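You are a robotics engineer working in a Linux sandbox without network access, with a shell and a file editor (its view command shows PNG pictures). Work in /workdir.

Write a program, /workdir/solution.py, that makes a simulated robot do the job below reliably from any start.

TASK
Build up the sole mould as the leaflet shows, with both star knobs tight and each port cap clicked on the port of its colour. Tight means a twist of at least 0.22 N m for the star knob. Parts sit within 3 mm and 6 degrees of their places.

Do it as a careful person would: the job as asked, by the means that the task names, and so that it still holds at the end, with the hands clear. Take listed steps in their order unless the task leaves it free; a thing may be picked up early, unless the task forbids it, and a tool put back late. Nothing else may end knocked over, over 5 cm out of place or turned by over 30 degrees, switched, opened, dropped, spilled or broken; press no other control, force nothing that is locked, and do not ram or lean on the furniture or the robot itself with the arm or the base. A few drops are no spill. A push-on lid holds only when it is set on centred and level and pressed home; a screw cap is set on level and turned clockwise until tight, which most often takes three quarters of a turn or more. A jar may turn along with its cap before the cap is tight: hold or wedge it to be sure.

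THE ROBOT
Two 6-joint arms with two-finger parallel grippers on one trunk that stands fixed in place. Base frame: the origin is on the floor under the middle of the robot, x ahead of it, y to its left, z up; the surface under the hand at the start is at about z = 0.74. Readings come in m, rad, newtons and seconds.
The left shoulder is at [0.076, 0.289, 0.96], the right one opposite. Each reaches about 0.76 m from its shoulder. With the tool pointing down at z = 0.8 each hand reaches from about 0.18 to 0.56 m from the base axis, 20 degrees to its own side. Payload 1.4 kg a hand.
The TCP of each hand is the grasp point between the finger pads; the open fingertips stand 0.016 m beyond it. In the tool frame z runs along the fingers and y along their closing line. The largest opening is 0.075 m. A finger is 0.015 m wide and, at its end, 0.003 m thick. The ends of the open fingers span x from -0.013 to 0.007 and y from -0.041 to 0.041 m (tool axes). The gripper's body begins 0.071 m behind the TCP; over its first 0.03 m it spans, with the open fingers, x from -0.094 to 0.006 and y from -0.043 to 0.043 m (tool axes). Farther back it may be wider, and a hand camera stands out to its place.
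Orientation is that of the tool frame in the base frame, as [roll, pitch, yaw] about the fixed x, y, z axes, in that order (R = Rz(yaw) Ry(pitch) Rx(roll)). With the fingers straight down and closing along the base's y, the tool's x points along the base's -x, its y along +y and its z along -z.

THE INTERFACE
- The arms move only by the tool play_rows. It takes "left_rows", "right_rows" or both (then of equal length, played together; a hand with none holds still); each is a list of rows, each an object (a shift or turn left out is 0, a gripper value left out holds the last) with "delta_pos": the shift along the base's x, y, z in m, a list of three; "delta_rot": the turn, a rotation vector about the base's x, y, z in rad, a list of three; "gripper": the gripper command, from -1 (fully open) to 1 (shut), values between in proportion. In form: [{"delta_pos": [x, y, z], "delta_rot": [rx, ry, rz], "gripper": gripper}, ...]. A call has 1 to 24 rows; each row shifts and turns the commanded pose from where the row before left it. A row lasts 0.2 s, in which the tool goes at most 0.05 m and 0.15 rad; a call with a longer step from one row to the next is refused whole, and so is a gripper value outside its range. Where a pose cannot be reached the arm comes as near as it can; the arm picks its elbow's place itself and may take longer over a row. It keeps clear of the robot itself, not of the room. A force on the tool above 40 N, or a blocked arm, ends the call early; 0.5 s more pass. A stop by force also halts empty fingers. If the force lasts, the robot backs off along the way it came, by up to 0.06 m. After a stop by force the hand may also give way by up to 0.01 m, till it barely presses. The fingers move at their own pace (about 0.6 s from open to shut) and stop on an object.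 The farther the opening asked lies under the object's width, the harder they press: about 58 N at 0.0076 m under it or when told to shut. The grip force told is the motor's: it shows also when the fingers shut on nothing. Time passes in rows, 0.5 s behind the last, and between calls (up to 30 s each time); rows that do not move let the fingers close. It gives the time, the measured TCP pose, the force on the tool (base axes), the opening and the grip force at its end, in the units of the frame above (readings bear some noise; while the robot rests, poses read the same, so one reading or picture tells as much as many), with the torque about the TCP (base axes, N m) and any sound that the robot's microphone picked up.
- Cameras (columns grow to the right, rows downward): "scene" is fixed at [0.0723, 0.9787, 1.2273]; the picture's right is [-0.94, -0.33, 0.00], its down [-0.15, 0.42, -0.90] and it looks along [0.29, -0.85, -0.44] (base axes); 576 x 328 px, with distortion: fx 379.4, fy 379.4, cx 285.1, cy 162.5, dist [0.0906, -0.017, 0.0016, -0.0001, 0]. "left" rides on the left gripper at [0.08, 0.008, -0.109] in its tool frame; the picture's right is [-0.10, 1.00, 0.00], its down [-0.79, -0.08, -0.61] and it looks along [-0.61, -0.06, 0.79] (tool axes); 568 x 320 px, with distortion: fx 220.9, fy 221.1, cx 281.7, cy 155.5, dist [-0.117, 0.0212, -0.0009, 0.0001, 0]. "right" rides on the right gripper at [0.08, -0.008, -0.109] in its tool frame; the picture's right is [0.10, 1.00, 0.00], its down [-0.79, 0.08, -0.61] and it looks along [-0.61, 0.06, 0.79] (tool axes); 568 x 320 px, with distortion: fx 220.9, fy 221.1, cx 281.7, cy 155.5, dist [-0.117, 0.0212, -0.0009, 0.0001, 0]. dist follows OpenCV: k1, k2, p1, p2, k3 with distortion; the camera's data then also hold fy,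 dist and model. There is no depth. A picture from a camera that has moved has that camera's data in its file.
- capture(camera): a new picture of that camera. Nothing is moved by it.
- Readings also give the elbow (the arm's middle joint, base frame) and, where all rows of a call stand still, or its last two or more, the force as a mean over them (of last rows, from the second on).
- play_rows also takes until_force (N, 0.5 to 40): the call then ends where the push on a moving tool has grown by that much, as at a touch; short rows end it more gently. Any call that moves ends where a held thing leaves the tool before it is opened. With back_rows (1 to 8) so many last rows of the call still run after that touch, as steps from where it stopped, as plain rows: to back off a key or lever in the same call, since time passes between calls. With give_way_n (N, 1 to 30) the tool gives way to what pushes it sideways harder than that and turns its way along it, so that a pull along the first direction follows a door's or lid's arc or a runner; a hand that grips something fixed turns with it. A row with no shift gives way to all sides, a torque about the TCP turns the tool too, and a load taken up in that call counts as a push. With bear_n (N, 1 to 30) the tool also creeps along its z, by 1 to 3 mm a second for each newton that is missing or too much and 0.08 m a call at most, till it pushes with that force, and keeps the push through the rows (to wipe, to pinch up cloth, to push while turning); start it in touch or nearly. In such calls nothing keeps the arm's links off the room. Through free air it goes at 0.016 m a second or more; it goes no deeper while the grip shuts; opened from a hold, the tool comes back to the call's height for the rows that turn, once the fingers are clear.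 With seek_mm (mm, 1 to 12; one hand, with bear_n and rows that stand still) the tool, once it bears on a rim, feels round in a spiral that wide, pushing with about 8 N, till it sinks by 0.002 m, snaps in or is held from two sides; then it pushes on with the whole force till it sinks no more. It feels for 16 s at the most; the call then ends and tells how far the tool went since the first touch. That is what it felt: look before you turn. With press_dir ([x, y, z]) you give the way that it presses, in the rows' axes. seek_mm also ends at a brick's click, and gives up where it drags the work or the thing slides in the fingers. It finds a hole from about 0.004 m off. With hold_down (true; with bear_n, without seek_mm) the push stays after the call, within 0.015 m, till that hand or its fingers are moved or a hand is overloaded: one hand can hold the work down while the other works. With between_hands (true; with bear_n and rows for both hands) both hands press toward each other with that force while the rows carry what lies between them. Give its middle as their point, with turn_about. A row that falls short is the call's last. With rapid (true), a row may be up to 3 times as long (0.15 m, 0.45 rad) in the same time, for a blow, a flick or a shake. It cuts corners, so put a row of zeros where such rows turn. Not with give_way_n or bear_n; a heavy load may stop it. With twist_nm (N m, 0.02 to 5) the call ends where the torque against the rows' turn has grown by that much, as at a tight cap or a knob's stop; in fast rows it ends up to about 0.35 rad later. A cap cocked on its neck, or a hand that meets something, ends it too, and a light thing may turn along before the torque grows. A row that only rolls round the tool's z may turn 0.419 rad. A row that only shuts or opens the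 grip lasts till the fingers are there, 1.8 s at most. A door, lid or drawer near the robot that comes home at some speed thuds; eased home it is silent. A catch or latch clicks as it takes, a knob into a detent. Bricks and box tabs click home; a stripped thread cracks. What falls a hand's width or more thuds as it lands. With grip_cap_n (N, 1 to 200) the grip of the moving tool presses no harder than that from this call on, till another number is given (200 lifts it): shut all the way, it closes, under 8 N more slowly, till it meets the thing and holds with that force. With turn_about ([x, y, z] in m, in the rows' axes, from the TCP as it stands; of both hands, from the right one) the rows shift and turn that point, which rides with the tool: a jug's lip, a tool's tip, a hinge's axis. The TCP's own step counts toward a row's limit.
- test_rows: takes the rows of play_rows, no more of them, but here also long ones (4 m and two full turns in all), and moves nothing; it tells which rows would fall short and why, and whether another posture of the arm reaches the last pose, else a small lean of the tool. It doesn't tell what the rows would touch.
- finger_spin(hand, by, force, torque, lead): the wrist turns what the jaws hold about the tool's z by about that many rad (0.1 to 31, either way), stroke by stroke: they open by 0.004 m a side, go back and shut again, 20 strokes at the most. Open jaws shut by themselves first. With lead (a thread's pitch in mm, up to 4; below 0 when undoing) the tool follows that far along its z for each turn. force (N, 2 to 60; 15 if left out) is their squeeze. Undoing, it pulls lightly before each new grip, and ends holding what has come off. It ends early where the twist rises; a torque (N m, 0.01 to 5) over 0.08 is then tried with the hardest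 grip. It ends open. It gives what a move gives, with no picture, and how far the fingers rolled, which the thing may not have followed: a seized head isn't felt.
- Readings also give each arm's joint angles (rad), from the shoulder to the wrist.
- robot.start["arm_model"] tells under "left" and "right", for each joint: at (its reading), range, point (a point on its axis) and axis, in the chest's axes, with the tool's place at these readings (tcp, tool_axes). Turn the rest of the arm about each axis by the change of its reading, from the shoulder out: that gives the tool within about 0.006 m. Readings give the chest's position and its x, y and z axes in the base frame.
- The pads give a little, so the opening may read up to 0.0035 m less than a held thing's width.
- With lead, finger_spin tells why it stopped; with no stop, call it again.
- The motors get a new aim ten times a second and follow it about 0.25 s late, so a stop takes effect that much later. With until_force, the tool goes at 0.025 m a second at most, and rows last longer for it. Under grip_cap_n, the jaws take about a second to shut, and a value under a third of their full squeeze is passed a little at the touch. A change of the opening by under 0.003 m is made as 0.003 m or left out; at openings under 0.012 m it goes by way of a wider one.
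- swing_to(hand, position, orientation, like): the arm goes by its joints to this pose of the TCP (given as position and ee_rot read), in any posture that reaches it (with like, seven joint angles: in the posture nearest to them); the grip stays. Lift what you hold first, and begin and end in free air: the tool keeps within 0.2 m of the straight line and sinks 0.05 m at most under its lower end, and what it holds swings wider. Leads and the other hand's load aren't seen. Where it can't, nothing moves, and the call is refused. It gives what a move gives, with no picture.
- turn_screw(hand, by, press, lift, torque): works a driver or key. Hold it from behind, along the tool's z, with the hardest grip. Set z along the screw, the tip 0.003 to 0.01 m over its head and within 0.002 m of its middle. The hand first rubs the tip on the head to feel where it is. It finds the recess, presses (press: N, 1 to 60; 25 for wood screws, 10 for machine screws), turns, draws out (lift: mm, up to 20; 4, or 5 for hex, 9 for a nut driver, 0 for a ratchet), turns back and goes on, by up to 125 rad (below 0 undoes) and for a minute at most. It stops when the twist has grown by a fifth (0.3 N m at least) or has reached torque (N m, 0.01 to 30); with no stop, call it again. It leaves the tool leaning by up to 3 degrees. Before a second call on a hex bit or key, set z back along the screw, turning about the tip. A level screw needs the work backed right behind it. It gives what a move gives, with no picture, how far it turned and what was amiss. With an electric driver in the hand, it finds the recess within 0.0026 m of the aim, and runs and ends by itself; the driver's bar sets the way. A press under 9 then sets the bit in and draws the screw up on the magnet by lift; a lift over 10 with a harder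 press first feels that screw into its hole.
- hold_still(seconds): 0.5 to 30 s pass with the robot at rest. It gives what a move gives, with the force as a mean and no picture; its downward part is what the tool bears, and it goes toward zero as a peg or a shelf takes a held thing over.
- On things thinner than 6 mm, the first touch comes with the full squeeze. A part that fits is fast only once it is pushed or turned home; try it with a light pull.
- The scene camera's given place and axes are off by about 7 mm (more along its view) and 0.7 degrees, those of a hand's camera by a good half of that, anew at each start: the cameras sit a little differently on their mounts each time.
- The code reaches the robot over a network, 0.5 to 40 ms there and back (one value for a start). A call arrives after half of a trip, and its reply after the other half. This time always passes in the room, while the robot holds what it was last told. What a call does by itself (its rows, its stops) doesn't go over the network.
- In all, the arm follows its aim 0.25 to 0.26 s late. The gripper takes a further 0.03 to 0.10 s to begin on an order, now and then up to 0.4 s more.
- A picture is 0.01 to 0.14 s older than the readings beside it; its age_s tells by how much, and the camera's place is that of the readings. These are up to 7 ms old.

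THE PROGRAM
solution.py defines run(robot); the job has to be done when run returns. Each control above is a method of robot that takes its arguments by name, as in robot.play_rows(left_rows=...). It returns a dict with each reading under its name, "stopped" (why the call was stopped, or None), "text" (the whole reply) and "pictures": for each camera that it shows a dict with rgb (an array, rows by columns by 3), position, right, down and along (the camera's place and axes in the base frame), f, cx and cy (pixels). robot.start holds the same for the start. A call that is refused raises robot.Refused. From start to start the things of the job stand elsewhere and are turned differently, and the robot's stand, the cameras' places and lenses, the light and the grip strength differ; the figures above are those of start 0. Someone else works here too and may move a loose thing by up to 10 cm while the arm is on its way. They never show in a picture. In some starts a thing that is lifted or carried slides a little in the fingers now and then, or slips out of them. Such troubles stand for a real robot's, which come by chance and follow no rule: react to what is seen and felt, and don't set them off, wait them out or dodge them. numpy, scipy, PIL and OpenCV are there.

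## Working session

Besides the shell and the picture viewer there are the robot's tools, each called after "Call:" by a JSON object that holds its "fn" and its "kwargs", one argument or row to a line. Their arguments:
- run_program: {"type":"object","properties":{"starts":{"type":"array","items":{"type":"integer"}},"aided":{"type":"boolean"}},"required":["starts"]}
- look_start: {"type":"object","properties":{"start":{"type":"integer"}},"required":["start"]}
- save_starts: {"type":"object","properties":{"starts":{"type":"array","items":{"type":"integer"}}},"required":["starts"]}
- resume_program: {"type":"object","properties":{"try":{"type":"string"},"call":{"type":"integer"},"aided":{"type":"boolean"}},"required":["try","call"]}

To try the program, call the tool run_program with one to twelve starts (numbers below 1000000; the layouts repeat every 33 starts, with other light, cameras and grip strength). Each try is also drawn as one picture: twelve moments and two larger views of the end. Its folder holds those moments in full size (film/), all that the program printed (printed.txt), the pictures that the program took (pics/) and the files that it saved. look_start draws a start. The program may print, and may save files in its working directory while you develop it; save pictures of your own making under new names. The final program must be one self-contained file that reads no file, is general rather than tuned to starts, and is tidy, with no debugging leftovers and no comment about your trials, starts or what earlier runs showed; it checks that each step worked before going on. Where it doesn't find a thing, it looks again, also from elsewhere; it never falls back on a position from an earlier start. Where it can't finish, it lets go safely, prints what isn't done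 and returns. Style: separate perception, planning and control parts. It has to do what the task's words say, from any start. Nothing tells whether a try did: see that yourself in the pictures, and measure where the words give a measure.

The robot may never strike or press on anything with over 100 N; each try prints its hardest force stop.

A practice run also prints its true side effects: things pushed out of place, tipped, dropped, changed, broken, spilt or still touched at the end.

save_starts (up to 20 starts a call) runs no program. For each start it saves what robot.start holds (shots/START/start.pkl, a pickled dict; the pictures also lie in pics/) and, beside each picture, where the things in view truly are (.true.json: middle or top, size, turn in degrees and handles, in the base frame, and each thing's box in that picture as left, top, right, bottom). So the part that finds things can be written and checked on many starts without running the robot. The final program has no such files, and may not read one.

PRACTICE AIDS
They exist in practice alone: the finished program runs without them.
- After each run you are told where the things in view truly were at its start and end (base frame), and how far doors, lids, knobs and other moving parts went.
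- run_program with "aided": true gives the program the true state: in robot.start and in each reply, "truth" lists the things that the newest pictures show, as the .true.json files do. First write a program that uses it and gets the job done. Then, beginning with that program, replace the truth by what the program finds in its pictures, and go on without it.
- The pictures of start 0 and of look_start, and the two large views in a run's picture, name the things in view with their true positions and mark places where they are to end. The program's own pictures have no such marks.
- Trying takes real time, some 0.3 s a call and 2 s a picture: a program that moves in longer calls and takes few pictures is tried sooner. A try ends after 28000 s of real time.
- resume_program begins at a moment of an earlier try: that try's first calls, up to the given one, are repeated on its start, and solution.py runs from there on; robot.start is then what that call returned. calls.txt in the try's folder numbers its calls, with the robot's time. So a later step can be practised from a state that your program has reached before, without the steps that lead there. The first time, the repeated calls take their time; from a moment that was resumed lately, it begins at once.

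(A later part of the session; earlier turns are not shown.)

```bash
cd /workdir; cat src/e_scene.py
```

```text
# Ranges of log(red / green), log(blue / green) and log(green), all relative to the table's colour.
PAINTS = {
    'metal': [(-.04, .08), (-.04, .08), (-1., .8)],
    'steel': [(-.04, .2), (-.27, .08), (-1.1, .5)],
    'brass': [(.07, .4), (-1.6, -.42), (-1.2, .5)],
    'slate': [(-.11, -.01), (.05, .17), (-1.3, -.4)],
    'black': [(-.06, .09), (-.06, .09), (-3, -.7)],
    'red': [(.65, 2.5), (-.5, .4), (-3, 0)],
    'blue': [(-2, -.35), (.33, 1.5), (-2, .2)],
    'wood': [(.12, .45), (-.42, -.12), (-1.5, .2)],
    'table': [(-.04, .04), (-.04, .04), (-.3, .3)],
    'paper': [(.02, .09), (-.12, -.025), (-.5, .4)],
}


def likeness(colours, paint):
    """How well colours, taken relative to the table's, match a paint: from 0 to 1."""
    red, green, blue = np.moveaxis(np.log(colours + .02), -1, 0)
    return np.exp(-.5 * sum(((value - np.clip(value, low, high)) / min((high - low) / 4, .1)) ** 2
                            for value, (low, high) in zip((red - green, blue - green, green), PAINTS[paint])))


def slots(colours):
    """How much a top view shows thin dark lines on a lighter ground: from 0 to 1."""
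    grey = colours[..., 1]
    ground = cv2.morphologyEx(grey, cv2.MORPH_CLOSE, np.ones((3, 3)))
    return np.clip(6 * (1 - grey / (ground + .02)) - .4, 0, 1)


def end_evidence(view, kind, T, blockers):
    """How clearly a picture shows the spotted and the plain end of a round part where pose T has them: 1 at best."""
    spotted, plain, radius = kind.ends
    evidence = 0
    for z, other, sign in ((spotted, plain, 1), (plain, spotted, -1)):
        points = apply(T, np.c_[np.vstack([circle(0, 0, 1.2, 4), circle(0, 0, radius, 12)]), np.full(16, z)] * MM)
        away = view.camera[:3, 3] - points[0]
        sharpness = np.sign(z - other) * (T[:3, 2] @ away) / norm(away) ** 2 * radius * MM * view.focal[0]
        if sharpness > 2 and view.shows(points, blockers).mean() > .85:
            colours = np.log(view.sample(view.rgb, view.project(points)[None])[0] + 12.)
            unlike = norm(colours[:4].mean(0) - np.median(colours[4:], 0))
            evidence += sign * np.clip(unlike / .3 - 1, -1, 1) * min(1, (sharpness - 2) / 2.5)
    return evidence


def grid_points(x0, x1, y0, y1, step, z=0.):
    return np.dstack(np.meshgrid(np.arange(x0, x1 + step / 2, step), np.arange(y0, y1 + step / 2, step), z)).reshape(-1, 3)


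def doubt_about(T, point, mm, degrees):
    """A doubt given in the base's axes about a point of a body, as the covariance of the body's twist."""
    A = adjoint(inv(T) @ shift(*apply(T, point)))
    return A @ spread(np.array(mm), np.array(degrees)) @ A.T


class Relief:
    """The height of some bodies above each place of the table."""
    CORNER, STEP, CELLS = np.array([-.2, -.8]), 2 * MM, (900, 600)

    def __init__(self, bodies):
        self.height = np.full(self.CELLS, TABLE, np.float32)
        for shape, T in bodies:
            for corners in shape.corners:
                points = apply(T, corners)
                cells = np.clip((points[:, :2] - self.CORNER) / self.STEP, 0, np.array(self.CELLS[::-1]) - 1)
                low, high = cells.min(0).astype(int), cells.max(0).astype(int) + 2
                patch = self.height[low[1]:high[1], low[0]:high[0]]
                layer = np.zeros_like(patch)
                cv2.fillConvexPoly(layer, cv2.convexHull(np.int32((cells - low) * 16)), float(points[:, 2].max()), shift=4)
                np.maximum(patch, layer, out=patch)

    def widened(self, margin):
        n = 2 * round(abs(margin) / self.STEP) + 1
        wider = copy.copy(self)
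        wider.height = (cv2.dilate if margin > 0 else cv2.erode)(self.height, cv2.getStructuringElement(cv2.MORPH_ELLIPSE, (n, n)))
        return wider

    def at(self, points):
        x, y = (np.clip((points[..., k] - self.CORNER[k]) / self.STEP + .5, 0, self.CELLS[1 - k] - 1).astype(np.int32)
                for k in (0, 1))
        return self.height[y, x]

    def clearance(self, poses, points):
        """For each pose, the least height of some points of that frame above the relief."""
        points = np.float32(np.c_[points, np.ones(len(points))])
        least = [np.zeros(0)]
        for k in range(0, len(poses), 400):
            placed = (np.float32(poses[k:k + 400, :3]) @ points.T).transpose(0, 2, 1)
            least.append((placed[..., 2] - self.at(placed)).min(1))
        return np.concatenate(least)

    def bears(self, kind, T, margin):
        """Whether a part in that pose lies on the relief, neither in it nor above it, if its place may be off by a margin."""
        corners = apply(T, kind.corners)
        heights = self.at(corners + np.c_[circle(0, 0, margin, 8), np.zeros(8)][:, None])
        gap = corners[:, 2] - heights
        return gap.min() < kind.props[0] + 3 * MM and (kind.radius > .02 or gap.max(0).min() > -3 * MM)

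    def levels(self, points):
        """The heights under some points, the most frequent first, without the rare ones."""
        heights, counts = np.unique(self.at(points), return_counts=True)
        return [float(heights[k]) for k in np.argsort(-counts)[:3] if counts[k] > .04 * len(points)]


class Part:
    """One part of the mould. Its pose is None while it is not known; once seated it follows the base."""

    def __init__(self, kind):
        self.name, self.kind = kind, KINDS[kind]
        self.pose = self.seat = self.hand = self.spot = None

    def lay(self, T):
        self.pose, self.spot = T, apply(T, self.kind.middle)


class Probe:
    """Scores many places of a part at once against one picture, by its edges and its paint."""

    def __init__(self, view, kind, point, surroundings):
        self.view, self.kind, self.blockers = view, kind, view.blockers + surroundings
        reach = np.array(list(itertools.product((-1, 1), repeat=3))) * (kind.radius + .015)
        image, self.corner = view.crop(view.project(point + reach), 2)
        self.paint = np.float32(likeness(image / view.white, kind.paint))

    def scores(self, T, shifts):
        edges = Edges(self.view, self.kind.shape, T, self.blockers)
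        body = apply(T, self.kind.body[::1 + len(self.kind.body) // 14])
        body = body[self.view.shows(body, self.blockers)]
        if not len(body):
            return np.zeros(len(shifts))
        paint = View.sample(self.paint, self.view.project(body + shifts[:, None]) - self.corner).mean(1)
        return (edges.agreement(np.c_[shifts @ T[:3, :3], 0 * shifts], 1.2) - .2 * len(edges.points)) * paint


Find = namedtuple('Find', 'score pose share paint contrast ends')


class Scene:
    """What is known of the table, and how that is read from the hand cameras' pictures."""
    REGION = (.14, .78, -.46, .8)

    def __init__(self, calibration, kinds):
        self.calibration, self.parts = calibration, [Part(kind) for kind in kinds]
        self.leaflet, self.table, self.whites = None, None, {}
        self.hints = {}     # by kind of part: places and yaws at which a closer look may find a missing one

    @property
    def base(self):
        return self.calibration.mark('base')

    def pose_of(self, part):
        return part.pose if part.seat is None else self.base @ part.seat

    def fixtures(self, but=None):
        marks = [(LANDMARKS[name], self.calibration.mark(name)) for name in self.calibration.marks]
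        return marks + [(p.kind.shape, self.pose_of(p)) for p in self.parts if p.seat is not None and p is not but]

    def bodies(self, but=None):
        loose = [p for p in self.parts if p is not but and p.pose is not None and p.seat is None and not p.hand]
        return self.fixtures(but) + [(p.kind.shape, p.pose) for p in loose]

    def relief(self, but=None):
        return Relief(self.bodies(but) + [(PLATFORM, np.eye(4))] + [(LEAFLET, self.leaflet)] * (self.leaflet is not None))

    def surroundings(self, point, radius, but=None):
        """The solids near a point that may hide something there."""
        pieces = []
        for shape, T in self.bodies(but):
            pieces += [planes @ inv(T) + (0, 0, 0, .3 * MM) for corners, planes in zip(shape.corners, shape.solids.pieces)
                       if (planes @ np.r_[apply(inv(T), point), 1]).max() < radius + .05]
        return Solids(pieces)

    def locate(self, views):
        for view in views:
            self.calibration.locate(view)
            view.white = self.whites.get(view.hand)

    # ---- the landmarks, and the calibration that they give -----------------------------

    def calibrate(self, views):
        self.locate(views)
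        for hand in HANDS:
            self.sight_fingers([v for v in views if v.hand == hand])
        self.calibration.solve(2, robust=False)
        self.locate(views)
        self.find_base(views)
        self.whites = {hand: self.table_colour([v for v in views if v.hand == hand]) for hand in HANDS}
        self.locate(views)
        self.find_boards(views)
        for _ in range(3):
            del self.calibration.sightings[len(HANDS):]
            for view, name in itertools.product(views, LANDMARKS):
                fit = fit_pose([view], LANDMARKS[name], self.calibration.mark(name), spread(2, .5), reaches=(5, 3, 2, 1.5))
                if fit.hits > max(20, .4 * fit.edges):
                    self.calibration.add(view, name, fit)
            self.calibration.solve(3)
            self.locate(views)
        self.calibration.carry_on(0)
        self.find_leaflet(views)
        self.find_table(views)

    def sight_fingers(self, views):
        """The fingers stay put in a hand's pictures, while all else changes."""
        view = copy.copy(views[0])
        view.rgb = np.sort([v.rgb for v in views], 0)[int(.8 * len(views))]
        shape, doubt = gripper_shape(view.width), self.calibration.doubt_of(view, 'fingers')
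        T = search_pose([view], shape, view.tool, doubt, own_gripper=False)
        self.calibration.add(view, 'fingers', fit_pose([view], shape, T, doubt, own_gripper=False))

    @staticmethod
    def table_colour(views):
        colours = []
        for view in views:
            colour, quality = view.look_at(grid_points(.25, .65, -.35, .6, .01, TABLE)[None])
            colour = colour[quality > 0]
            if len(colour):
                colours.append(np.median(colour[colour[:, 1] >= np.percentile(colour[:, 1], 70)], 0))
        return np.median(colours, 0)

    @staticmethod
    def base_fits(view):
        """Good fits of the base that start from a red and a blue spot at the ports' distance."""
        red, green, blue = np.moveaxis(view.rgb.astype(float), 2, 0)
        spots = []
        for mask in ((red > 1.9 * green) & (red > 1.6 * blue) & (red > 60), (blue > 2 * red) & (blue > 1.4 * green) & (blue > 60)):
            _, _, stats, middles = cv2.connectedComponentsWithStats(mask.astype(np.uint8))
            spots.append([m for m, area in zip(middles[1:], stats[1:, 4]) if 15 <= area <= 1500])
        for pair in itertools.product(*spots):
            a, b = view.on_plane(pair, TABLE + BASE_HEIGHT * MM)
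            if abs(norm(b - a) / norm(np.subtract(*PORTS.values()) * MM) - 1) < .15:
                T = flat(*(a + b) / 2, np.arctan2(*(b - a)[1::-1])) @ shift(y=-PORTS['red'][1] * MM)
                T = search_pose([view], LANDMARKS['base'], T, spread(np.array([4, 4, 12]), np.array([3, 3, 1.5])))
                fit = fit_pose([view], LANDMARKS['base'], T, spread(20, 5), reaches=(6, 4, 3, 2, 1.5))
                if fit.hits > max(80, .75 * fit.edges):
                    yield fit

    def find_base(self, views):
        calibration, shape = self.calibration, LANDMARKS['base']
        fits = {view: fit for view in views for fit in self.base_fits(view)}
        if not fits:
            raise Trouble('the mould base is not in sight')
        best = max(fits.values(), key=lambda fit: fit.hits).pose
        calibration.marks['base'] = flat(*best[:2, 3], TABLE + BASE_HEIGHT * MM, yaw_of(best))
        for view, fit in fits.items():
            calibration.add(view, 'base', fit)
        calibration.solve(3, robust=False)
        calibration.solve(2)
        shown = {view: len(Edges(view, shape, self.base, view.blockers).points) for view in views if view not in fits}
        for view in sorted((v for v in shown if shown[v] >= 40), key=shown.get, reverse=True):
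            calibration.locate(view)
            doubt = calibration.doubt_of(view, 'base')
            T = search_pose([view], shape, self.base, doubt) if np.trace(doubt[:3, :3]) > (2 * MM) ** 2 else self.base
            fit = fit_pose([view], shape, T, 4 * doubt + spread(1, .3), reaches=(5, 3, 2, 1.5))
            if fit.hits > max(30, .6 * fit.edges):
                calibration.add(view, 'base', fit)
                calibration.solve(1)
        calibration.solve(3)

    def find_boards(self, views):
        top = TopView(views, self.REGION, TABLE + BOARD_HEIGHT * MM, 4 * MM)
        channels = top.mean(lambda c: likeness(c, 'wood')[..., None] * (c[..., :1] > (0, .75)), 2)
        for name, has_rack in (('parts board', True), ('plates board', False)):
            x, y, _ = LANDMARKS[name].corners[0].max(0)
            points = grid_points(-x - .014, x + .014, -y - .014, y + .014, top.step)
            inside = (abs(points[:, :2]) < (x, y)).all(1)
            weights = np.c_[np.where(inside, 1, -2), 4 * has_rack * inside * (abs(points[:, 0] - RACK_SPRUE[0] * MM) < .015)]
            score, yaw = top.match(channels, lambda a: (apply(turn(2, a), points), weights),
                                   np.arange(-90, 270 if has_rack else 90, 2) * DEG)
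            T = top.peaks(score, yaw, 1, .1)[0][1]
            doubt = doubt_about(T, (0, 0, 0), (8, 8, .01), (.01, .01, 2))
            T = search_pose(views, LANDMARKS[name], T, doubt, blurs=(3, 2))
            T = fit_pose(views, LANDMARKS[name], T, doubt, reaches=(5, 4, 3, 2)).pose
            self.calibration.marks[name] = flat(*T[:2, 3], top.corner[2], yaw_of(T))
            channels[(abs(apply(inv(T), top.points)[..., :2]) < (x + .02, y + .02)).all(-1)] = 0

    def find_leaflet(self, views):
        top = TopView(views, (.4, .85, *self.REGION[2:]), TABLE, 4 * MM)
        points = grid_points(-.03, .03, -.24, .24, top.step)
        weights = np.where((points[:, :1] > 0) & (abs(points[:, 1:2]) < .21), 1., -1.)
        score, yaw = top.match(top.mean(lambda c: likeness(c, 'paper')), lambda a: (apply(turn(2, a), points), weights),
                               np.arange(-40, 41) * DEG)
        score, T = top.peaks(score, yaw, 1, .1)[0]
        self.leaflet = T if score > .15 * (weights > 0).sum() else None

    def follow(self, view, held=Solids([])):
        """Keeps the calibration up to date with a new picture. Gives the base's pose as that picture shows it."""
        self.locate([view])
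        calibration, seen = self.calibration, None
        calibration.carry_on(.004)
        hiding = sum((p.kind.shape.solids.placed(self.pose_of(p), 1.5 * MM) for p in self.parts
                      if not p.hand and self.pose_of(p) is not None), held)
        for name, shape in LANDMARKS.items():
            T, doubt = calibration.mark(name), calibration.doubt_of(view, name)
            fit = fit_pose([view], shape, T, 4 * doubt, hiding, (5, 3, 2, 1.5))
            if fit.hits > max(20, .45 * fit.edges):
                calibration.add(view, name, fit)
                seen = inv(view.camera) @ fit.pose if name == 'base' else seen
        calibration.solve()
        self.locate([view])
        return None if seen is None else view.camera @ seen

    # ---- the loose parts -----------------------------------------------------------------

    def best_views(self, views, kind, point, surroundings, count=5):
        """A few near views that show a place, from as different sides as there are."""
        probes = point + np.vstack([np.eye(3), -np.eye(3)[:2]]) * .7 * kind.radius * (1, 1, .3)
        worth = {v: v.shows(probes, v.blockers + surroundings).mean() ** 2 / norm(v.camera[:3, 3] - point) ** 2 for v in views}
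        chosen = []
        while len(chosen) < count and worth and max(worth.values()) > 0:
            chosen.append(max(worth, key=worth.get))
            del worth[chosen[-1]]
            for view in worth:
                worth[view] *= min(1, .5 + norm(unit(view.camera[:3, 3] - point) - unit(chosen[-1].camera[:3, 3] - point)))
        return chosen

    @staticmethod
    def judge(views, kind, fit, surroundings):
        """Rates a fit by its edges, by the colour within them and by how that colour ends at them."""
        points, inner, steps = apply(fit.pose, kind.body), [[0]], [[0]]
        for view in views:
            def like(pixels):
                return likeness(view.colours(pixels), kind.paint)

            edges = Edges(view, kind.shape, fit.pose, view.blockers + surroundings)
            inner.append(like(view.project(points[view.shows(points, view.blockers + surroundings)])))
            steps.append(abs(like(edges.pixels + 2 * edges.normals) - like(edges.pixels - 2 * edges.normals)))
        paint, contrast = np.concatenate(inner).mean(), np.concatenate(steps).mean()
        ends = sum(end_evidence(view, kind, fit.pose, view.blockers + surroundings) for view in views) if kind.ends else 0
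        return Find((fit.hits - .4 * fit.edges + 10 * ends) * paint, fit.pose, fit.hits / max(fit.edges, 12), paint, contrast, ends)

    def settle_fit(self, views, kind, T, surroundings, ground):
        """Fits a part that rests near pose T. On uneven ground it may lean."""
        corners = apply(T, kind.corners)
        level = np.ptp(ground.widened(4 * MM).at(corners)) < MM and abs(corners[:, 2].min() - ground.at(corners[0])) < 2 * MM
        finds = [fit_pose(views, kind.shape, T, doubt_about(T, kind.middle, (3, 3, .4), (.4, .4, 8)), surroundings)]
        if not level:
            lean = min(12., .012 / kind.radius / DEG / 2)
            doubt = doubt_about(T, kind.middle, (2.5, 2.5, 3), (lean, lean, min(5., lean)))
            T = search_pose(views, kind.shape, T, doubt, surroundings, (2.5, 1.5, 1))
            finds.append(fit_pose(views, kind.shape, T, doubt, surroundings, (3, 2, 1.5)))
        flat_find, *leaning = (self.judge(views, kind, fit, surroundings) for fit in finds)
        return leaning[0] if leaning and leaning[0].score > 1.1 * flat_find.score + 2 else flat_find

    def examine(self, views, part, spot, yaw, ground):
        """The best account of a part lying within a centimetre or so of a spot."""
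        kind = part.kind
        levels = ground.levels(spot * (1, 1, 0) + grid_points(-1, 1, -1, 1, .25) * min(kind.radius, .04))
        point = np.r_[spot[:2], levels[0] + kind.middle[2]]
        surroundings = self.surroundings(point, kind.radius, part)
        views = self.best_views(views, kind, point, surroundings)
        probes = [Probe(view, kind, point, surroundings) for view in views[:3]]
        shifts, step, guesses = grid_points(-12, 12, -12, 12, 1.5) * MM, min(18 * DEG, 4 * MM / kind.radius), []
        shifts = shifts[norm(shifts) < 13.5 * MM]
        for level, prop, pitch in itertools.product(levels if views else [], kind.props, kind.rests):
            for a in kind.yaws(pitch, step) if yaw is None else yaw + np.add.outer((0, np.pi), (-step, 0, step)).ravel():
                T = kind.resting(*spot[:2], level + prop, a, pitch)
                score = sum(probe.scores(T, shifts) for probe in probes)
                T = shift(*shifts[score.argmax()]) @ T
                if ground.bears(kind, T, 6 * MM):
                    guesses.append((score.max(), pitch, T))
        guesses.sort(key=lambda guess: -guess[0])
        guesses = guesses[:2] + [g for g in guesses[2:] if kind.symmetry == 1 or g[1] not in (guesses[0][1], guesses[1][1])][:1]
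        finds = [self.settle_fit(views, kind, T, surroundings, ground) for score, _, T in guesses if score > .6 * guesses[0][0] > 0]
        if kind.ends:
            over = shift(*kind.middle) @ turn(1, np.pi) @ shift(*-kind.middle)
            finds += [self.settle_fit(views, kind, find.pose @ over, surroundings, ground) for find in finds[:1]]
        return max(finds, key=lambda find: find.score, default=None)

    @staticmethod
    def spots(top, kind, free):
        """Places, with yaws where they tell, at which a top view looks like a part of this kind."""
        like = top.mean(lambda colours: likeness(colours, kind.paint))[..., 0]
        if kind.slotted or kind.paint not in ('metal', 'steel'):
            marks = top.mean(slots)[..., 0] * like * free if kind.slotted else like * free
            size = .3 * kind.radius / top.step
            response = cv2.GaussianBlur(marks, (0, 0), size) - cv2.GaussianBlur(marks, (0, 0), 4 * size)
            peaks = top.peaks(response * free, 0 * response, 4 if kind.slotted else 6, .02)
            yield from ((T[:3, 3], None) for score, T in peaks if score > max(.07, .25 * peaks[0][0]))
        if kind.paint in ('metal', 'steel', 'slate'):
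            pitch = np.pi / 2 * (kind.paint == 'steel')

            def template(yaw):
                T = kind.resting(0, 0, 0, yaw, pitch)
                points, tangents = kind.shape.outline(apply(inv(T), (0, 0, 1)))
                edges = np.c_[-doubled((tangents @ T[:3, :3].T)[:, :2]), np.zeros(len(points))] / len(points)
                return apply(T, np.vstack([points, kind.body])), np.vstack([edges, [(0, 0, .2 / len(kind.body))] * len(kind.body)])

            channels = np.dstack([top.field * top.free[..., None], like])
            score, yaw = top.match(channels, template, kind.yaws(pitch, 2 * top.step / kind.radius))
            yield from ((T[:3, 3], yaw_of(T) if kind.symmetry else None)
                        for score, T in top.peaks(score * free, yaw, 3, .02) if score > .35)

    def top_views(self, views, region, ground):
        """A fine top view for the small parts and a coarse one for the large, without what is known there."""
        tops = [TopView(views, region, TABLE + z * MM, step * MM) for z, step in ((17, 2), (29, 3.5))]
        for top in tops:
            top.free = top.seen & self.on_table(top.points, 0)
            on_base = apply(inv(self.base), top.points)[..., :2] / MM
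            top.mould = (abs(on_base) < (141, 81)).all(-1)
            for port in PORTS.values():
                top.free &= norm(on_base - port) > 16
            steps = cv2.morphologyEx(ground.at(top.points), cv2.MORPH_GRADIENT, np.ones((7, 7))) > MM
            top.field = top.mean(lambda colours: edge_field(170 * colours, 1.2), 2)
            top.field *= (np.where(steps, .4, 1) * self.on_table(top.points, .012))[..., None]
        return tops

    def on_table(self, points, margin):
        inside = (points[..., :2] @ self.table[:, :2].T + self.table[:, 2]).max(-1) < -margin
        if self.leaflet is not None:
            x, y, _ = np.moveaxis(apply(inv(self.leaflet), points), -1, 0)
            inside &= (x < -margin) | (abs(y) > .225 + margin)
        return inside

    def find_table(self, views):
        top = TopView(views, self.REGION, TABLE, 5 * MM)
        bare = top.mean(lambda colours: likeness(colours, 'table'))[..., 0] > .5
        bare = cv2.morphologyEx(np.uint8(bare), cv2.MORPH_OPEN, np.ones((5, 5))) > 0
        marks = [apply(T, shape.corners[0]) for shape, T in self.fixtures()]
        self.table = hull(np.vstack([top.points[bare]] + marks)[:, :2])

    def rack_places(self, name):
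        places = {'pin': [(*p, 0) for p in RACK_PINS], 'sprue': [(*RACK_SPRUE, RACK_HEIGHT - 8)]}.get(name, [])
        return [self.calibration.mark('parts board') @ shift(*np.array(p) * MM) for p in places]

    def confirm(self, views, part, T, doubt):
        """Fits a part where it is expected."""
        point = apply(T, part.kind.middle)
        surroundings = self.surroundings(point, part.kind.radius, part)
        views = self.best_views(views, part.kind, point, surroundings)
        return self.judge(views, part.kind, fit_pose(views, part.kind.shape, T, doubt, surroundings), surroundings)

    def in_hand(self, view, kind, held, contact, doubt):
        """Fits a part between the fingers. held is its expected pose in the tool frame, and it is gripped at contact."""
        T, A = view.tool @ held, adjoint(inv(held) @ shift(*contact))
        steady = self.judge([view], kind, fit_pose([view], kind.shape, T, A @ doubt @ A.T), Solids([]))
        if steady.share < .85:
            fall = np.r_[view.tool[2, :3] * (1, 0, 1) * 5 * MM, 0, 0, 0]
            doubt = A @ (spread(np.array([2, .3, 2]), np.array([1, 7, 1.5])) + np.outer(fall, fall)) @ A.T
            T = search_pose([view], kind.shape, T, doubt, blurs=(3, 2, 1.5, 1))
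            slid = self.judge([view], kind, fit_pose([view], kind.shape, T, doubt / 9, reaches=(3, 2, 1.5)), Solids([]))
            if slid.share > max(steady.share + .18, .55) and slid.paint > .8 * steady.paint:
                steady = slid
        return steady._replace(pose=inv(view.tool) @ steady.pose)

    def on_seat(self, view, part, seat, up_to):
        """Fits a part that stands on its seat or straight above it. Gives the find and its height over the seat."""
        seat = (self.base if view.base is None else view.base) @ seat
        surroundings = self.surroundings(seat[:3, 3], part.kind.radius, part)
        finds = [self.judge([view], part.kind, fit_pose([view], part.kind.shape, shift(z=z) @ seat, spread(np.array([.3, .3, 1]), .5),
                                                        surroundings, (2, 1.5)), surroundings)
                 for z in np.arange(0, up_to, 2.5 * MM)]
        find = max(finds, key=lambda find: find.score)
        return find, find.pose[2, 3] - seat[2, 3]

    def gone(self, views):
        """The loose parts whose places these pictures show bare."""
        for part in self.parts:
            if part.pose is not None and part.seat is None and not part.hand:
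                points, likes = apply(part.pose, part.kind.body), []
                for view in views:
                    if norm(view.camera[:3, 3] - points[0]) < .3 and view.shows(points, view.blockers).all():
                        if view.shows(points, self.surroundings(points.mean(0), .05, part)).mean() > .7:
                            likes.append(likeness(view.colours(view.project(points)), part.kind.paint).mean())
                if likes and max(likes) < .1:
                    yield part

    def taken(self, kind, T, but=None):
        """Whether something else is known to be there."""
        points = apply(T, kind.body)
        others = [(p.kind, self.pose_of(p)) for p in self.parts if p is not but and not p.hand and self.pose_of(p) is not None]
        return any((other.shape.solids.placed(U).distance(points) < 0).mean() > .25
                   or (kind.shape.solids.placed(T).distance(apply(U, other.body)) < 0).mean() > .25 for other, U in others)

    def search(self, views, region=REGION):
        """Looks in some pictures for all parts whose place is not known, for the large ones first."""
        ground = Relief(self.fixtures())
        tops = self.top_views(views, region, ground)
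        self.debug = []
        for name, kind in sorted(KINDS.items(), key=lambda item: -np.ptp(item[1].corners[:, :2])):
            missing = [p for p in self.parts if p.name == name and self.pose_of(p) is None and not p.hand]
            top, tried = tops[int(kind.radius > .05)], []
            self.cover(tops)
            if missing:
                self.assign(missing, [self.confirm(views, missing[0], T, doubt_about(T, (0, 0, 0), (1.5, 1.5, .4), (1.5, 1.5, 1)))
                                      for T in self.rack_places(name)])
            for area in (~top.mould, top.mould):
                for spot, yaw in self.spots(top, kind, top.free & area) if missing else []:
                    good = [f for _, f in tried if f and kind.accepts(f, .1) and not self.taken(kind, f.pose)]
                    if yaw is not None and len(good) >= len(missing):
                        break
                    if not any(norm((apply(f.pose, kind.middle) - spot)[:2]) < .012 for f in good):
                        tried.append((spot, self.examine(views, missing[0], spot, yaw, ground)))
                self.assign(missing, [find for _, find in tried])
            tried.sort(key=lambda t: -t[1].share * t[1].paint if t[1] else -.15)
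            self.hints[name] = [(apply(f.pose, kind.middle), yaw_of(f.pose)) if f and f.paint > .3 else (spot, None)
                                for spot, f in tried if not f or not self.taken(kind, f.pose)][:3 * bool(missing)]

    def cover(self, tops):
        """Takes the places of the known parts out of the search."""
        for part, top in itertools.product(self.parts, tops):
            if self.pose_of(part) is not None and part.seat is None and not part.hand:
                middle = apply(part.pose, part.kind.middle)
                near = top.free & (norm(top.points - middle) < part.kind.radius + .02)
                top.free[near] = part.kind.shape.solids.placed(part.pose).distance(top.points[near] * (1, 1, 0) + middle * (0, 0, 1)) > 2 * MM

    def assign(self, missing, finds):
        """Gives the best finds to the missing parts of a kind, and takes those off the list."""
        self.debug += [(missing[0].name, f) for f in finds if f and missing]
        for find in sorted(filter(None, finds), key=lambda find: -find.share * min(find.paint, .7) * (1 + find.contrast)):
            if missing and missing[0].kind.accepts(find) and not self.taken(missing[0].kind, find.pose):
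                missing.pop().lay(find.pose)
```

```bash
cd /workdir; cat src/f_planning.py src/g_control.py
```

```text
# ======================================================================================
# Planning
# ======================================================================================

HOVER = 40 * MM
Grasp = namedtuple('Grasp', 'tool contact width cost')      # tool and contact are poses in the part's frame


def opening_for(width):
    return min(OPEN, width + 18 * MM)


def closing_skin(width):
    """The gripper, opened for a part of that width, and the room that its fingertips sweep as they close."""
    tips = [skin[skin[:, 2] > 0] for skin in (gripper_skin(width), gripper_skin((width + opening_for(width)) / 2))]
    return np.vstack([gripper_skin(opening_for(width)), *tips])


@functools.cache
def grasps_for(kind):
    """The ways to hold a part: each grip, from each direction round the closing line, more or less deep."""
    reach = 180 if len(kind.rests) > 1 else 45
    grasps = []
    for (grip, width), side in itertools.product(kind.grips, (0, np.pi) if kind.symmetry else (0,)):
        skins = np.vstack([gripper_skin(opening_for(width)), gripper_skin(width + 8 * MM)])
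        for angle, depth in itertools.product(np.arange(-reach, reach + 1, 7.5), (3, 8, 11, 13)):
            contact = grip @ turn(2, side) @ tool_pose((0, 0, 0), 0, angle * DEG)
            tool = contact @ shift(z=-depth * MM)
            if angle > -180 and kind.shape.solids.distance(apply(tool, skins)).min() > 1.5 * MM:
                grasps.append(Grasp(tool, contact, width, (depth / 16) ** 2))
    return grasps


def spins_of(kind):
    """Turns about its z axis that leave a part as it was."""
    count = kind.symmetry or 24
    return np.array([turn(2, 2 * np.pi * k / count) for k in range(count)])


def levelled(kind, T):
    """The same pose of a round part, with its y axis level."""
    return T if kind.symmetry or lean_of(T) < 3 * DEG else T @ turn(2, np.arctan2(T[2, 1], T[2, 0]))


class Planner:
    """Rates tool poses and finds ways for the arms, against the scene as it stands."""

    def __init__(self, scene, but=None):
        self.scene, self.calibration = scene, scene.calibration
        self.relief = scene.relief(but)
        self.near, self.wide = self.relief.widened(2 * MM), self.relief.widened(12 * MM)

    def costs(self, hand, tools, skin, steep=58 * DEG, hover=HOVER):
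        """What it costs to come down to each of a stack of tool poses; infinite where that cannot be."""
        linkage, flat_tools = self.calibration.linkages[hand], tools.reshape(-1, 4, 4)
        tilt = np.arccos(np.clip(-flat_tools[:, 2, 2], -1, 1))
        cost = np.where(tilt < steep, (tilt / (35 * DEG)) ** 2, np.inf)
        for lift in (0, hover):
            ok = np.isfinite(cost)
            cost[ok] += linkage.strain(self.calibration.angles(hand, shift(z=lift) @ flat_tools[ok])) / 2
        for relief, points, least, ease in ((self.near, skin[skin[:, 2] > -12 * MM], 1.2 * MM, 1.5 * MM),
                                            (self.near, skin[skin[:, 2] <= -12 * MM], 3 * MM, 5 * MM)):
            ok = np.isfinite(cost)
            room = relief.clearance(flat_tools[ok], points) - least
            cost[ok] += np.where(room > 0, np.maximum(1 - room / ease, 0) ** 2, np.inf)
        return cost.reshape(tools.shape[:-2])

    def raised(self, hand, q, lift):
        """A posture with the tool that much higher, drawn in and tilted where the arm needs it."""
        linkage = self.calibration.linkages[hand]
        T, inward = linkage.frames(q)[-1], -np.array([np.cos(q[0]), np.sin(q[0]), 0])
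        for pull in np.arange(0, .15, .005):
            higher = linkage.angles(shift(*inward * pull) @ shift(z=lift) @ T)
            if higher[2] > min(q[2], linkage.LOW[2]) - 1e-6:
                return np.clip(higher, np.minimum(linkage.LOW, q), np.maximum(linkage.HIGH, q))
        return q

    def clear(self, hand, postures, points):
        tools = np.array([self.calibration.true_frames(hand, q, 0)[-1] for q in postures])
        return self.wide.clearance(tools, points).min() > 14 * MM

    def way(self, hand, start, goal, points):
        """Postures that lead from one posture to another, over everything; points ride on the tool."""
        lifts = [next((h for h in np.arange(0, .16, .01) if self.clear(hand, [self.raised(hand, q, h)], points)), .1)
                 for q in (start, goal)]
        for more, detour in itertools.product(np.arange(0, .15, .02), (False, True)):
            up, down = ([self.raised(hand, q, h) for h in np.linspace(0, lift + more, 1 + int(np.ceil((lift + more) / .03)))]
                        for q, lift in zip((start, goal), lifts))
            middle = [np.r_[q[0], .25, 1.5, 1.2, q[4:]] for q in (up[-1], down[-1])] * detour
            across = [up[-1], *middle, down[-1]]
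            if self.clear(hand, np.vstack([np.linspace(a, b, 3 + int(norm(b - a) / .06)) for a, b in zip(across, across[1:])]), points):
                return up + middle + down[::-1]
        raise Trouble(f'no clear way for the {hand} arm')

    def viewpoints(self, point, distance, hands=HANDS):
        """Tool poses from which a hand's camera sees a point at about that distance, with their costs."""
        found = []
        for hand in hands:
            camera = self.calibration.mount(hand)
            aims = [shift(*-apply(camera, unit(np.array([x, -.22, 1])) * distance)) for x in (-.4, 0, .4)]
            tools = np.array([tool_pose(point, yaw * DEG, tilt * DEG) @ aim for aim in aims
                              for yaw in range(0, 360, 15) for tilt in range(-30, 31, 10)])
            cost = self.costs(hand, tools, gripper_skin(OPEN), hover=0)
            cost[self.wide.clearance(tools, gripper_skin(OPEN)) < 15 * MM] = np.inf
            found += [(c, hand, T, unit((T @ camera)[:3, 3] - point)) for c, T in zip(cost, tools) if np.isfinite(c)]
        return found


class Route:
    """How a part gets to its seat: at once, or by way of free spots where it is set down and taken anew."""
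    REGRASP = 3.

    def __init__(self, planner, part, seat):
        self.planner, self.part, self.kind, self.seat = planner, part, part.kind, seat
        self.grasps = grasps_for(self.kind)
        self.stations = self.onward = None

    def rate(self, hand, poses, grasps):
        """Costs by pose of the part and by grasp; poses is a stack for all grasps, or one for each."""
        tools = poses.reshape(len(poses), -1, 4, 4) @ np.array([g.tool for g in grasps])
        cost, widths = np.empty(tools.shape[:2]), np.array([g.width for g in grasps])
        for width in set(widths):
            cost[:, widths == width] = self.planner.costs(hand, tools[:, widths == width], closing_skin(width))
        return cost

    def free_spots(self, T):
        """Level places, not too close together, that have room for the part in the attitude of pose T."""
        planner, radius = self.planner, self.kind.radius
        outline = hull(apply(T, self.kind.corners)[:, :2])
        foot = grid_points(-radius, radius, -radius, radius, min(radius / 3, .012))
        foot = foot[(foot[:, :2] @ outline[:, :2].T + outline[:, 2]).max(1) < 4 * MM]
        points, under = self.places, self.places[:, None] + foot
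        free = (planner.wide.at(under).max(1) < points[:, 2] + MM) & (self.sunk.at(under).min(1) > points[:, 2] - MM)
        points, spots = points[free], []
        points = points[planner.scene.on_table(points[:, None] + foot, .02).all(1)]
        while len(points) and len(spots) < 8:
            spots.append(points[0])
            points = points[norm(points - points[0]) > .06]
        return spots

    def list_places(self):
        """Points on the table and the boards; the uncrowded ones between the arms come first."""
        relief = self.planner.relief
        points = grid_points(.24, .56, -.3, .6, .01)
        points[:, 2] = relief.at(points)
        points = points[points[:, 2] < TABLE + (BOARD_HEIGHT + 1) * MM]
        crowding = (relief.at(points[:, None] + grid_points(-.05, .05, -.05, .05, .01)) - points[:, 2:]).clip(0, .03).mean(1)
        self.places = points[np.argsort(norm(points[:, :2] - (.35, 0)) + 30 * crowding)]
        self.sunk = relief.widened(-6 * MM)

    def leaning(self, T, grasp):
        """The pose in which a part is let go so that it comes to rest at T; it may lean to spare the hand a steep tilt."""
        contact = T @ grasp.contact
        tilt = np.arctan2(-contact[2, 0], -contact[2, 2])
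        lean = np.sign(tilt) * np.clip(abs(tilt) - 30 * DEG, 0, self.kind.leeway)
        if not lean:
            return T
        leant = contact @ turn(1, lean) @ inv(grasp.contact)
        return shift(z=apply(T, self.kind.corners)[:, 2].min() - apply(leant, self.kind.corners)[:, 2].min()) @ leant

    def put_costs(self, hand, grasps):
        """For each station and grasp, the cost and the pose of setting the part down there."""
        costs, poses = [], []
        for variants in self.stations:
            origin = shift(*variants[0][:3, 3])
            key = variants[0][:3, :3].round(4).tobytes(), id(grasps)
            if key not in self.leans:
                self.leans[key] = np.array([[inv(origin) @ self.leaning(T, g) if (T @ g.tool)[2, 2] < -.25 else inv(origin) @ T
                                             for g in grasps] for T in variants])
            options = origin @ self.leans[key]
            cost = self.rate(hand, options, grasps) + 3 * np.arccos(np.clip((options[..., 2, :3] * variants[:, None, 2, :3]).sum(-1), -1, 1))
            costs.append(cost.min(0))
            poses.append(options[cost.argmin(0), np.arange(len(grasps))])
        return np.array(costs), np.array(poses)

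    def plan_stations(self):
        """Finds what it costs to go on from each free spot, with up to two more stops."""
        kind, spins, self.stations, self.leans = self.kind, spins_of(self.kind), [], {}
        upside_down = self.part.pose is not None and self.part.pose[2, 2] < -.5
        self.list_places()
        for pitch in (0, np.pi / 2) if upside_down else (0,):
            for yaw in kind.yaws(pitch, 30 * DEG if pitch or kind.symmetry == 1 else np.pi):
                T = kind.resting(0, 0, 0, yaw, pitch)
                variants = T @ (spins[::12] if pitch and not kind.symmetry else spins)
                self.stations += [shift(*spot) @ variants for spot in self.free_spots(T)]
        if not self.stations:
            raise Trouble('no free spot on the table')
        own = np.array([g.cost for g in self.grasps])
        take = {h: np.array([self.rate(h, T, self.grasps).min(0) for T in self.stations]) + own for h in HANDS}
        put = {h: self.put_costs(h, self.grasps)[0] for h in HANDS}
        for _ in range(3):
            self.onward = self.REGRASP + np.min([(take[h] + self.holding[h]).min(1) for h in HANDS], 0)
            self.holding = {h: np.minimum(self.holding[h], (put[h] + self.onward[:, None]).min(0)) for h in HANDS}

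    def seat_costs(self, hand, grasps):
        """Costs by spin and grasp. A push along the fingers is the surest."""
        slant = np.array([np.arccos(np.clip(-g.tool[2, 2], -1, 1)) for g in grasps])
        return self.rate(hand, self.seat @ spins_of(self.kind), grasps) + (slant / (30 * DEG)) ** 2

    def pick(self):
        """The hand, the part's pose and the grasp to begin with."""
        poses = levelled(self.kind, self.part.pose) @ spins_of(self.kind)
        first = {h: self.rate(h, poses, self.grasps) + [g.cost for g in self.grasps] for h in HANDS}
        self.holding = {h: self.seat_costs(h, self.grasps).min(0) for h in HANDS}
        if min((first[h] + self.holding[h]).min() for h in HANDS) > self.REGRASP + 1:
            self.plan_stations()
        hand = min(HANDS, key=lambda h: (first[h] + self.holding[h]).min())
        total = first[hand] + self.holding[hand]
        if not np.isfinite(total.min()):
            raise Trouble(f'no way to take the {self.part.name} to its seat')
        spin, index = np.unravel_index(total.argmin(), total.shape)
        self.total = total.min()
        return hand, poses[spin], self.grasps[index]

    def put(self, hand, grasp, may_seat=True):
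        """Where a held part goes next: whether that is its seat, and its pose there."""
        seat = self.seat_costs(hand, [grasp])[:, 0] + (0 if may_seat else np.inf)
        if self.stations is None and not np.isfinite(seat.min()):
            self.plan_stations()
        if self.stations is not None:
            self.leans = {}
            cost, poses = self.put_costs(hand, [grasp])
            total = cost[:, 0] + np.minimum(self.onward, 50)
            if total.min() < seat.min():
                return False, poses[total.argmin(), 0]
        if not np.isfinite(seat.min()):
            raise Trouble(f'no place to put the {self.part.name}')
        return True, self.seat @ spins_of(self.kind)[seat.argmin()]


# ======================================================================================
# Control
# ======================================================================================

class Dropped(Trouble):
    """The held part has left the fingers."""


def read_pose(reply, hand):
    return pose(Rotation.from_euler('xyz', reply[hand + '_ee_rot']).as_matrix(), reply[hand + '_position'])


def picture_pose(picture):
    left, _, right = np.linalg.svd(np.array([picture['right'], picture['down'], picture['along']], float).T)
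    return pose(left @ right, picture['position'])


class Arm:
    """Moves one arm in the calibrated frame.

    In free air, rows are worked out from the readings, which takes up the sag. In touch with the work
    the joints serve as springs: the arm keeps count of its aim, and the aim's lead over the readings
    both sets and tells the forces.
    """
    STIFFNESS = np.array([80., 80., 80., 10., 10., 10.])

    def __init__(self, robot, hand, calibration):
        self.robot, self.hand, self.calibration = robot, hand, calibration
        self.linkage, self.reply = calibration.linkages[hand], robot.start
        self.load, self.held_width, self.aim = 0., None, None

    @property
    def posture(self):
        return self.linkage.angles(read_pose(self.reply, self.hand))

    @property
    def tool(self):
        return self.calibration.tool(self.hand, self.posture, self.load)

    @property
    def width(self):
        return self.reply[self.hand + '_grip_width']

    def posture_for(self, T):
        q = self.calibration.angles(self.hand, T, self.load)
        if not np.isfinite(q).all():
            raise Trouble(f'out of reach for the {self.hand} arm')
        return q

    def play(self, steps, gripper=None, **options):
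        """Plays steps (shift, rotation vector) as rows. Tells why it stopped early, if it did."""
        rows = [{'delta_pos': [float(v) for v in step[:3]], 'delta_rot': [float(v) for v in step[3:]]} for step in steps]
        if gripper is not None:
            rows[0]['gripper'] = float(gripper)
        for first in range(0, len(rows), 24):
            self.reply = self.robot.play_rows(**{self.hand + '_rows': rows[first:first + 24]}, **options)
            if self.reply['stopped']:
                self.aim = None
            if self.held_width is not None and self.width < self.held_width - 5 * MM:
                raise Dropped('the part has slipped out')
            if self.reply['stopped']:
                return self.reply['stopped']
        return None

    # ---- in free air -----------------------------------------------------------------------

    def follow(self, postures, pace=1.):
        """Goes along straight lines in joint space through some postures."""
        postures, self.aim = [self.posture, *postures], None
        fine = np.vstack([np.linspace(a, b, 2 + int(norm(b - a) / .05))[:-1] for a, b in zip(postures, postures[1:])] + [postures[-1]])
        moves = np.array(self.steps_between(fine))
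        times = np.r_[0, np.cumsum(np.maximum(norm(moves[:, :3]) / .046, norm(moves[:, 3:]) / .14) / pace + 1e-9)]
        at = np.linspace(0, times[-1], 2 + int(times[-1]))
        stopped = self.play(self.steps_between(np.array([np.interp(at, times, column) for column in fine.T]).T))
        if stopped:
            raise Trouble(f'the {self.hand} arm was stopped: {stopped}')

    def steps_between(self, postures):
        poses = [self.linkage.frames(q)[-1] for q in postures]
        return [difference(b, a) for a, b in zip(poses, poses[1:])]

    def line(self, T, stride=15 * MM):
        """Goes straight to a pose."""
        self.aim = None
        self.bear(T, stride=stride)
        self.aim = None

    def settle(self, T, tolerance=.5 * MM, tries=3):
        """Corrects the tool's place until it is near a pose; its height matters less."""
        for _ in range(tries):
            miss = difference(T, self.tool)
            if norm(miss[:3] * (1, 1, .3)) < tolerance and norm(miss[3:]) < tolerance / .07:
                break
            self.line(displaced(self.tool, .75 * miss))

    # ---- in touch ----------------------------------------------------------------------------

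    def wound(self, T, push, at):
        """The aim that holds the tool at a pose while it pushes down with a force at a point."""
        q = self.posture_for(T)
        twists = self.linkage.twists(self.calibration.true_frames(self.hand, q, 0))
        x, y, _ = T[:3, 3] if at is None else at
        return q + push * np.array([0, 0, -1, -y, x, 0]) @ twists / self.STIFFNESS

    def bear(self, T, push=0., at=None, stride=3 * MM):
        """Moves the aim to a pose, and beyond it for a push; the push counts from when the arm was last free."""
        start, self.aim = self.posture if self.aim is None else self.aim, self.wound(T, push, at)
        step, = self.steps_between([start, self.aim])
        count = 1 + int(max(norm(step[:3]) / stride, norm(step[3:]) / min(.08, 10 * stride)))
        return self.play([step / count] * count)

    def sweep(self, poses, push=0., **options):
        """Moves the aim through some poses, one for each row."""
        aims = [self.posture if self.aim is None else self.aim] + [self.wound(T, push, None) for T in poses]
        self.aim = aims[-1]
        return self.play(self.steps_between(aims), **options)

    def exerts(self, at):
        """The force that the tool exerts, and its moment about a point."""
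        twists = self.linkage.twists(self.calibration.true_frames(self.hand, self.posture, 0))
        return np.linalg.solve((adjoint(shift(*-at)) @ twists).T, self.STIFFNESS * (self.aim - self.posture))

    # ---- fingers and camera --------------------------------------------------------------------

    def open(self, width=OPEN):
        self.held_width, self.load = None, 0.
        self.play([np.zeros(6)], 1 - 2 * min(width, OPEN) / OPEN)

    def close(self, force=60):
        self.play([np.zeros(6)], 1, grip_cap_n=force)
        return self.width

    def look(self):
        picture = self.robot.capture(camera=self.hand)['pictures'][self.hand]
        return View(picture, self.hand, self.posture, self.width, self.load)
```

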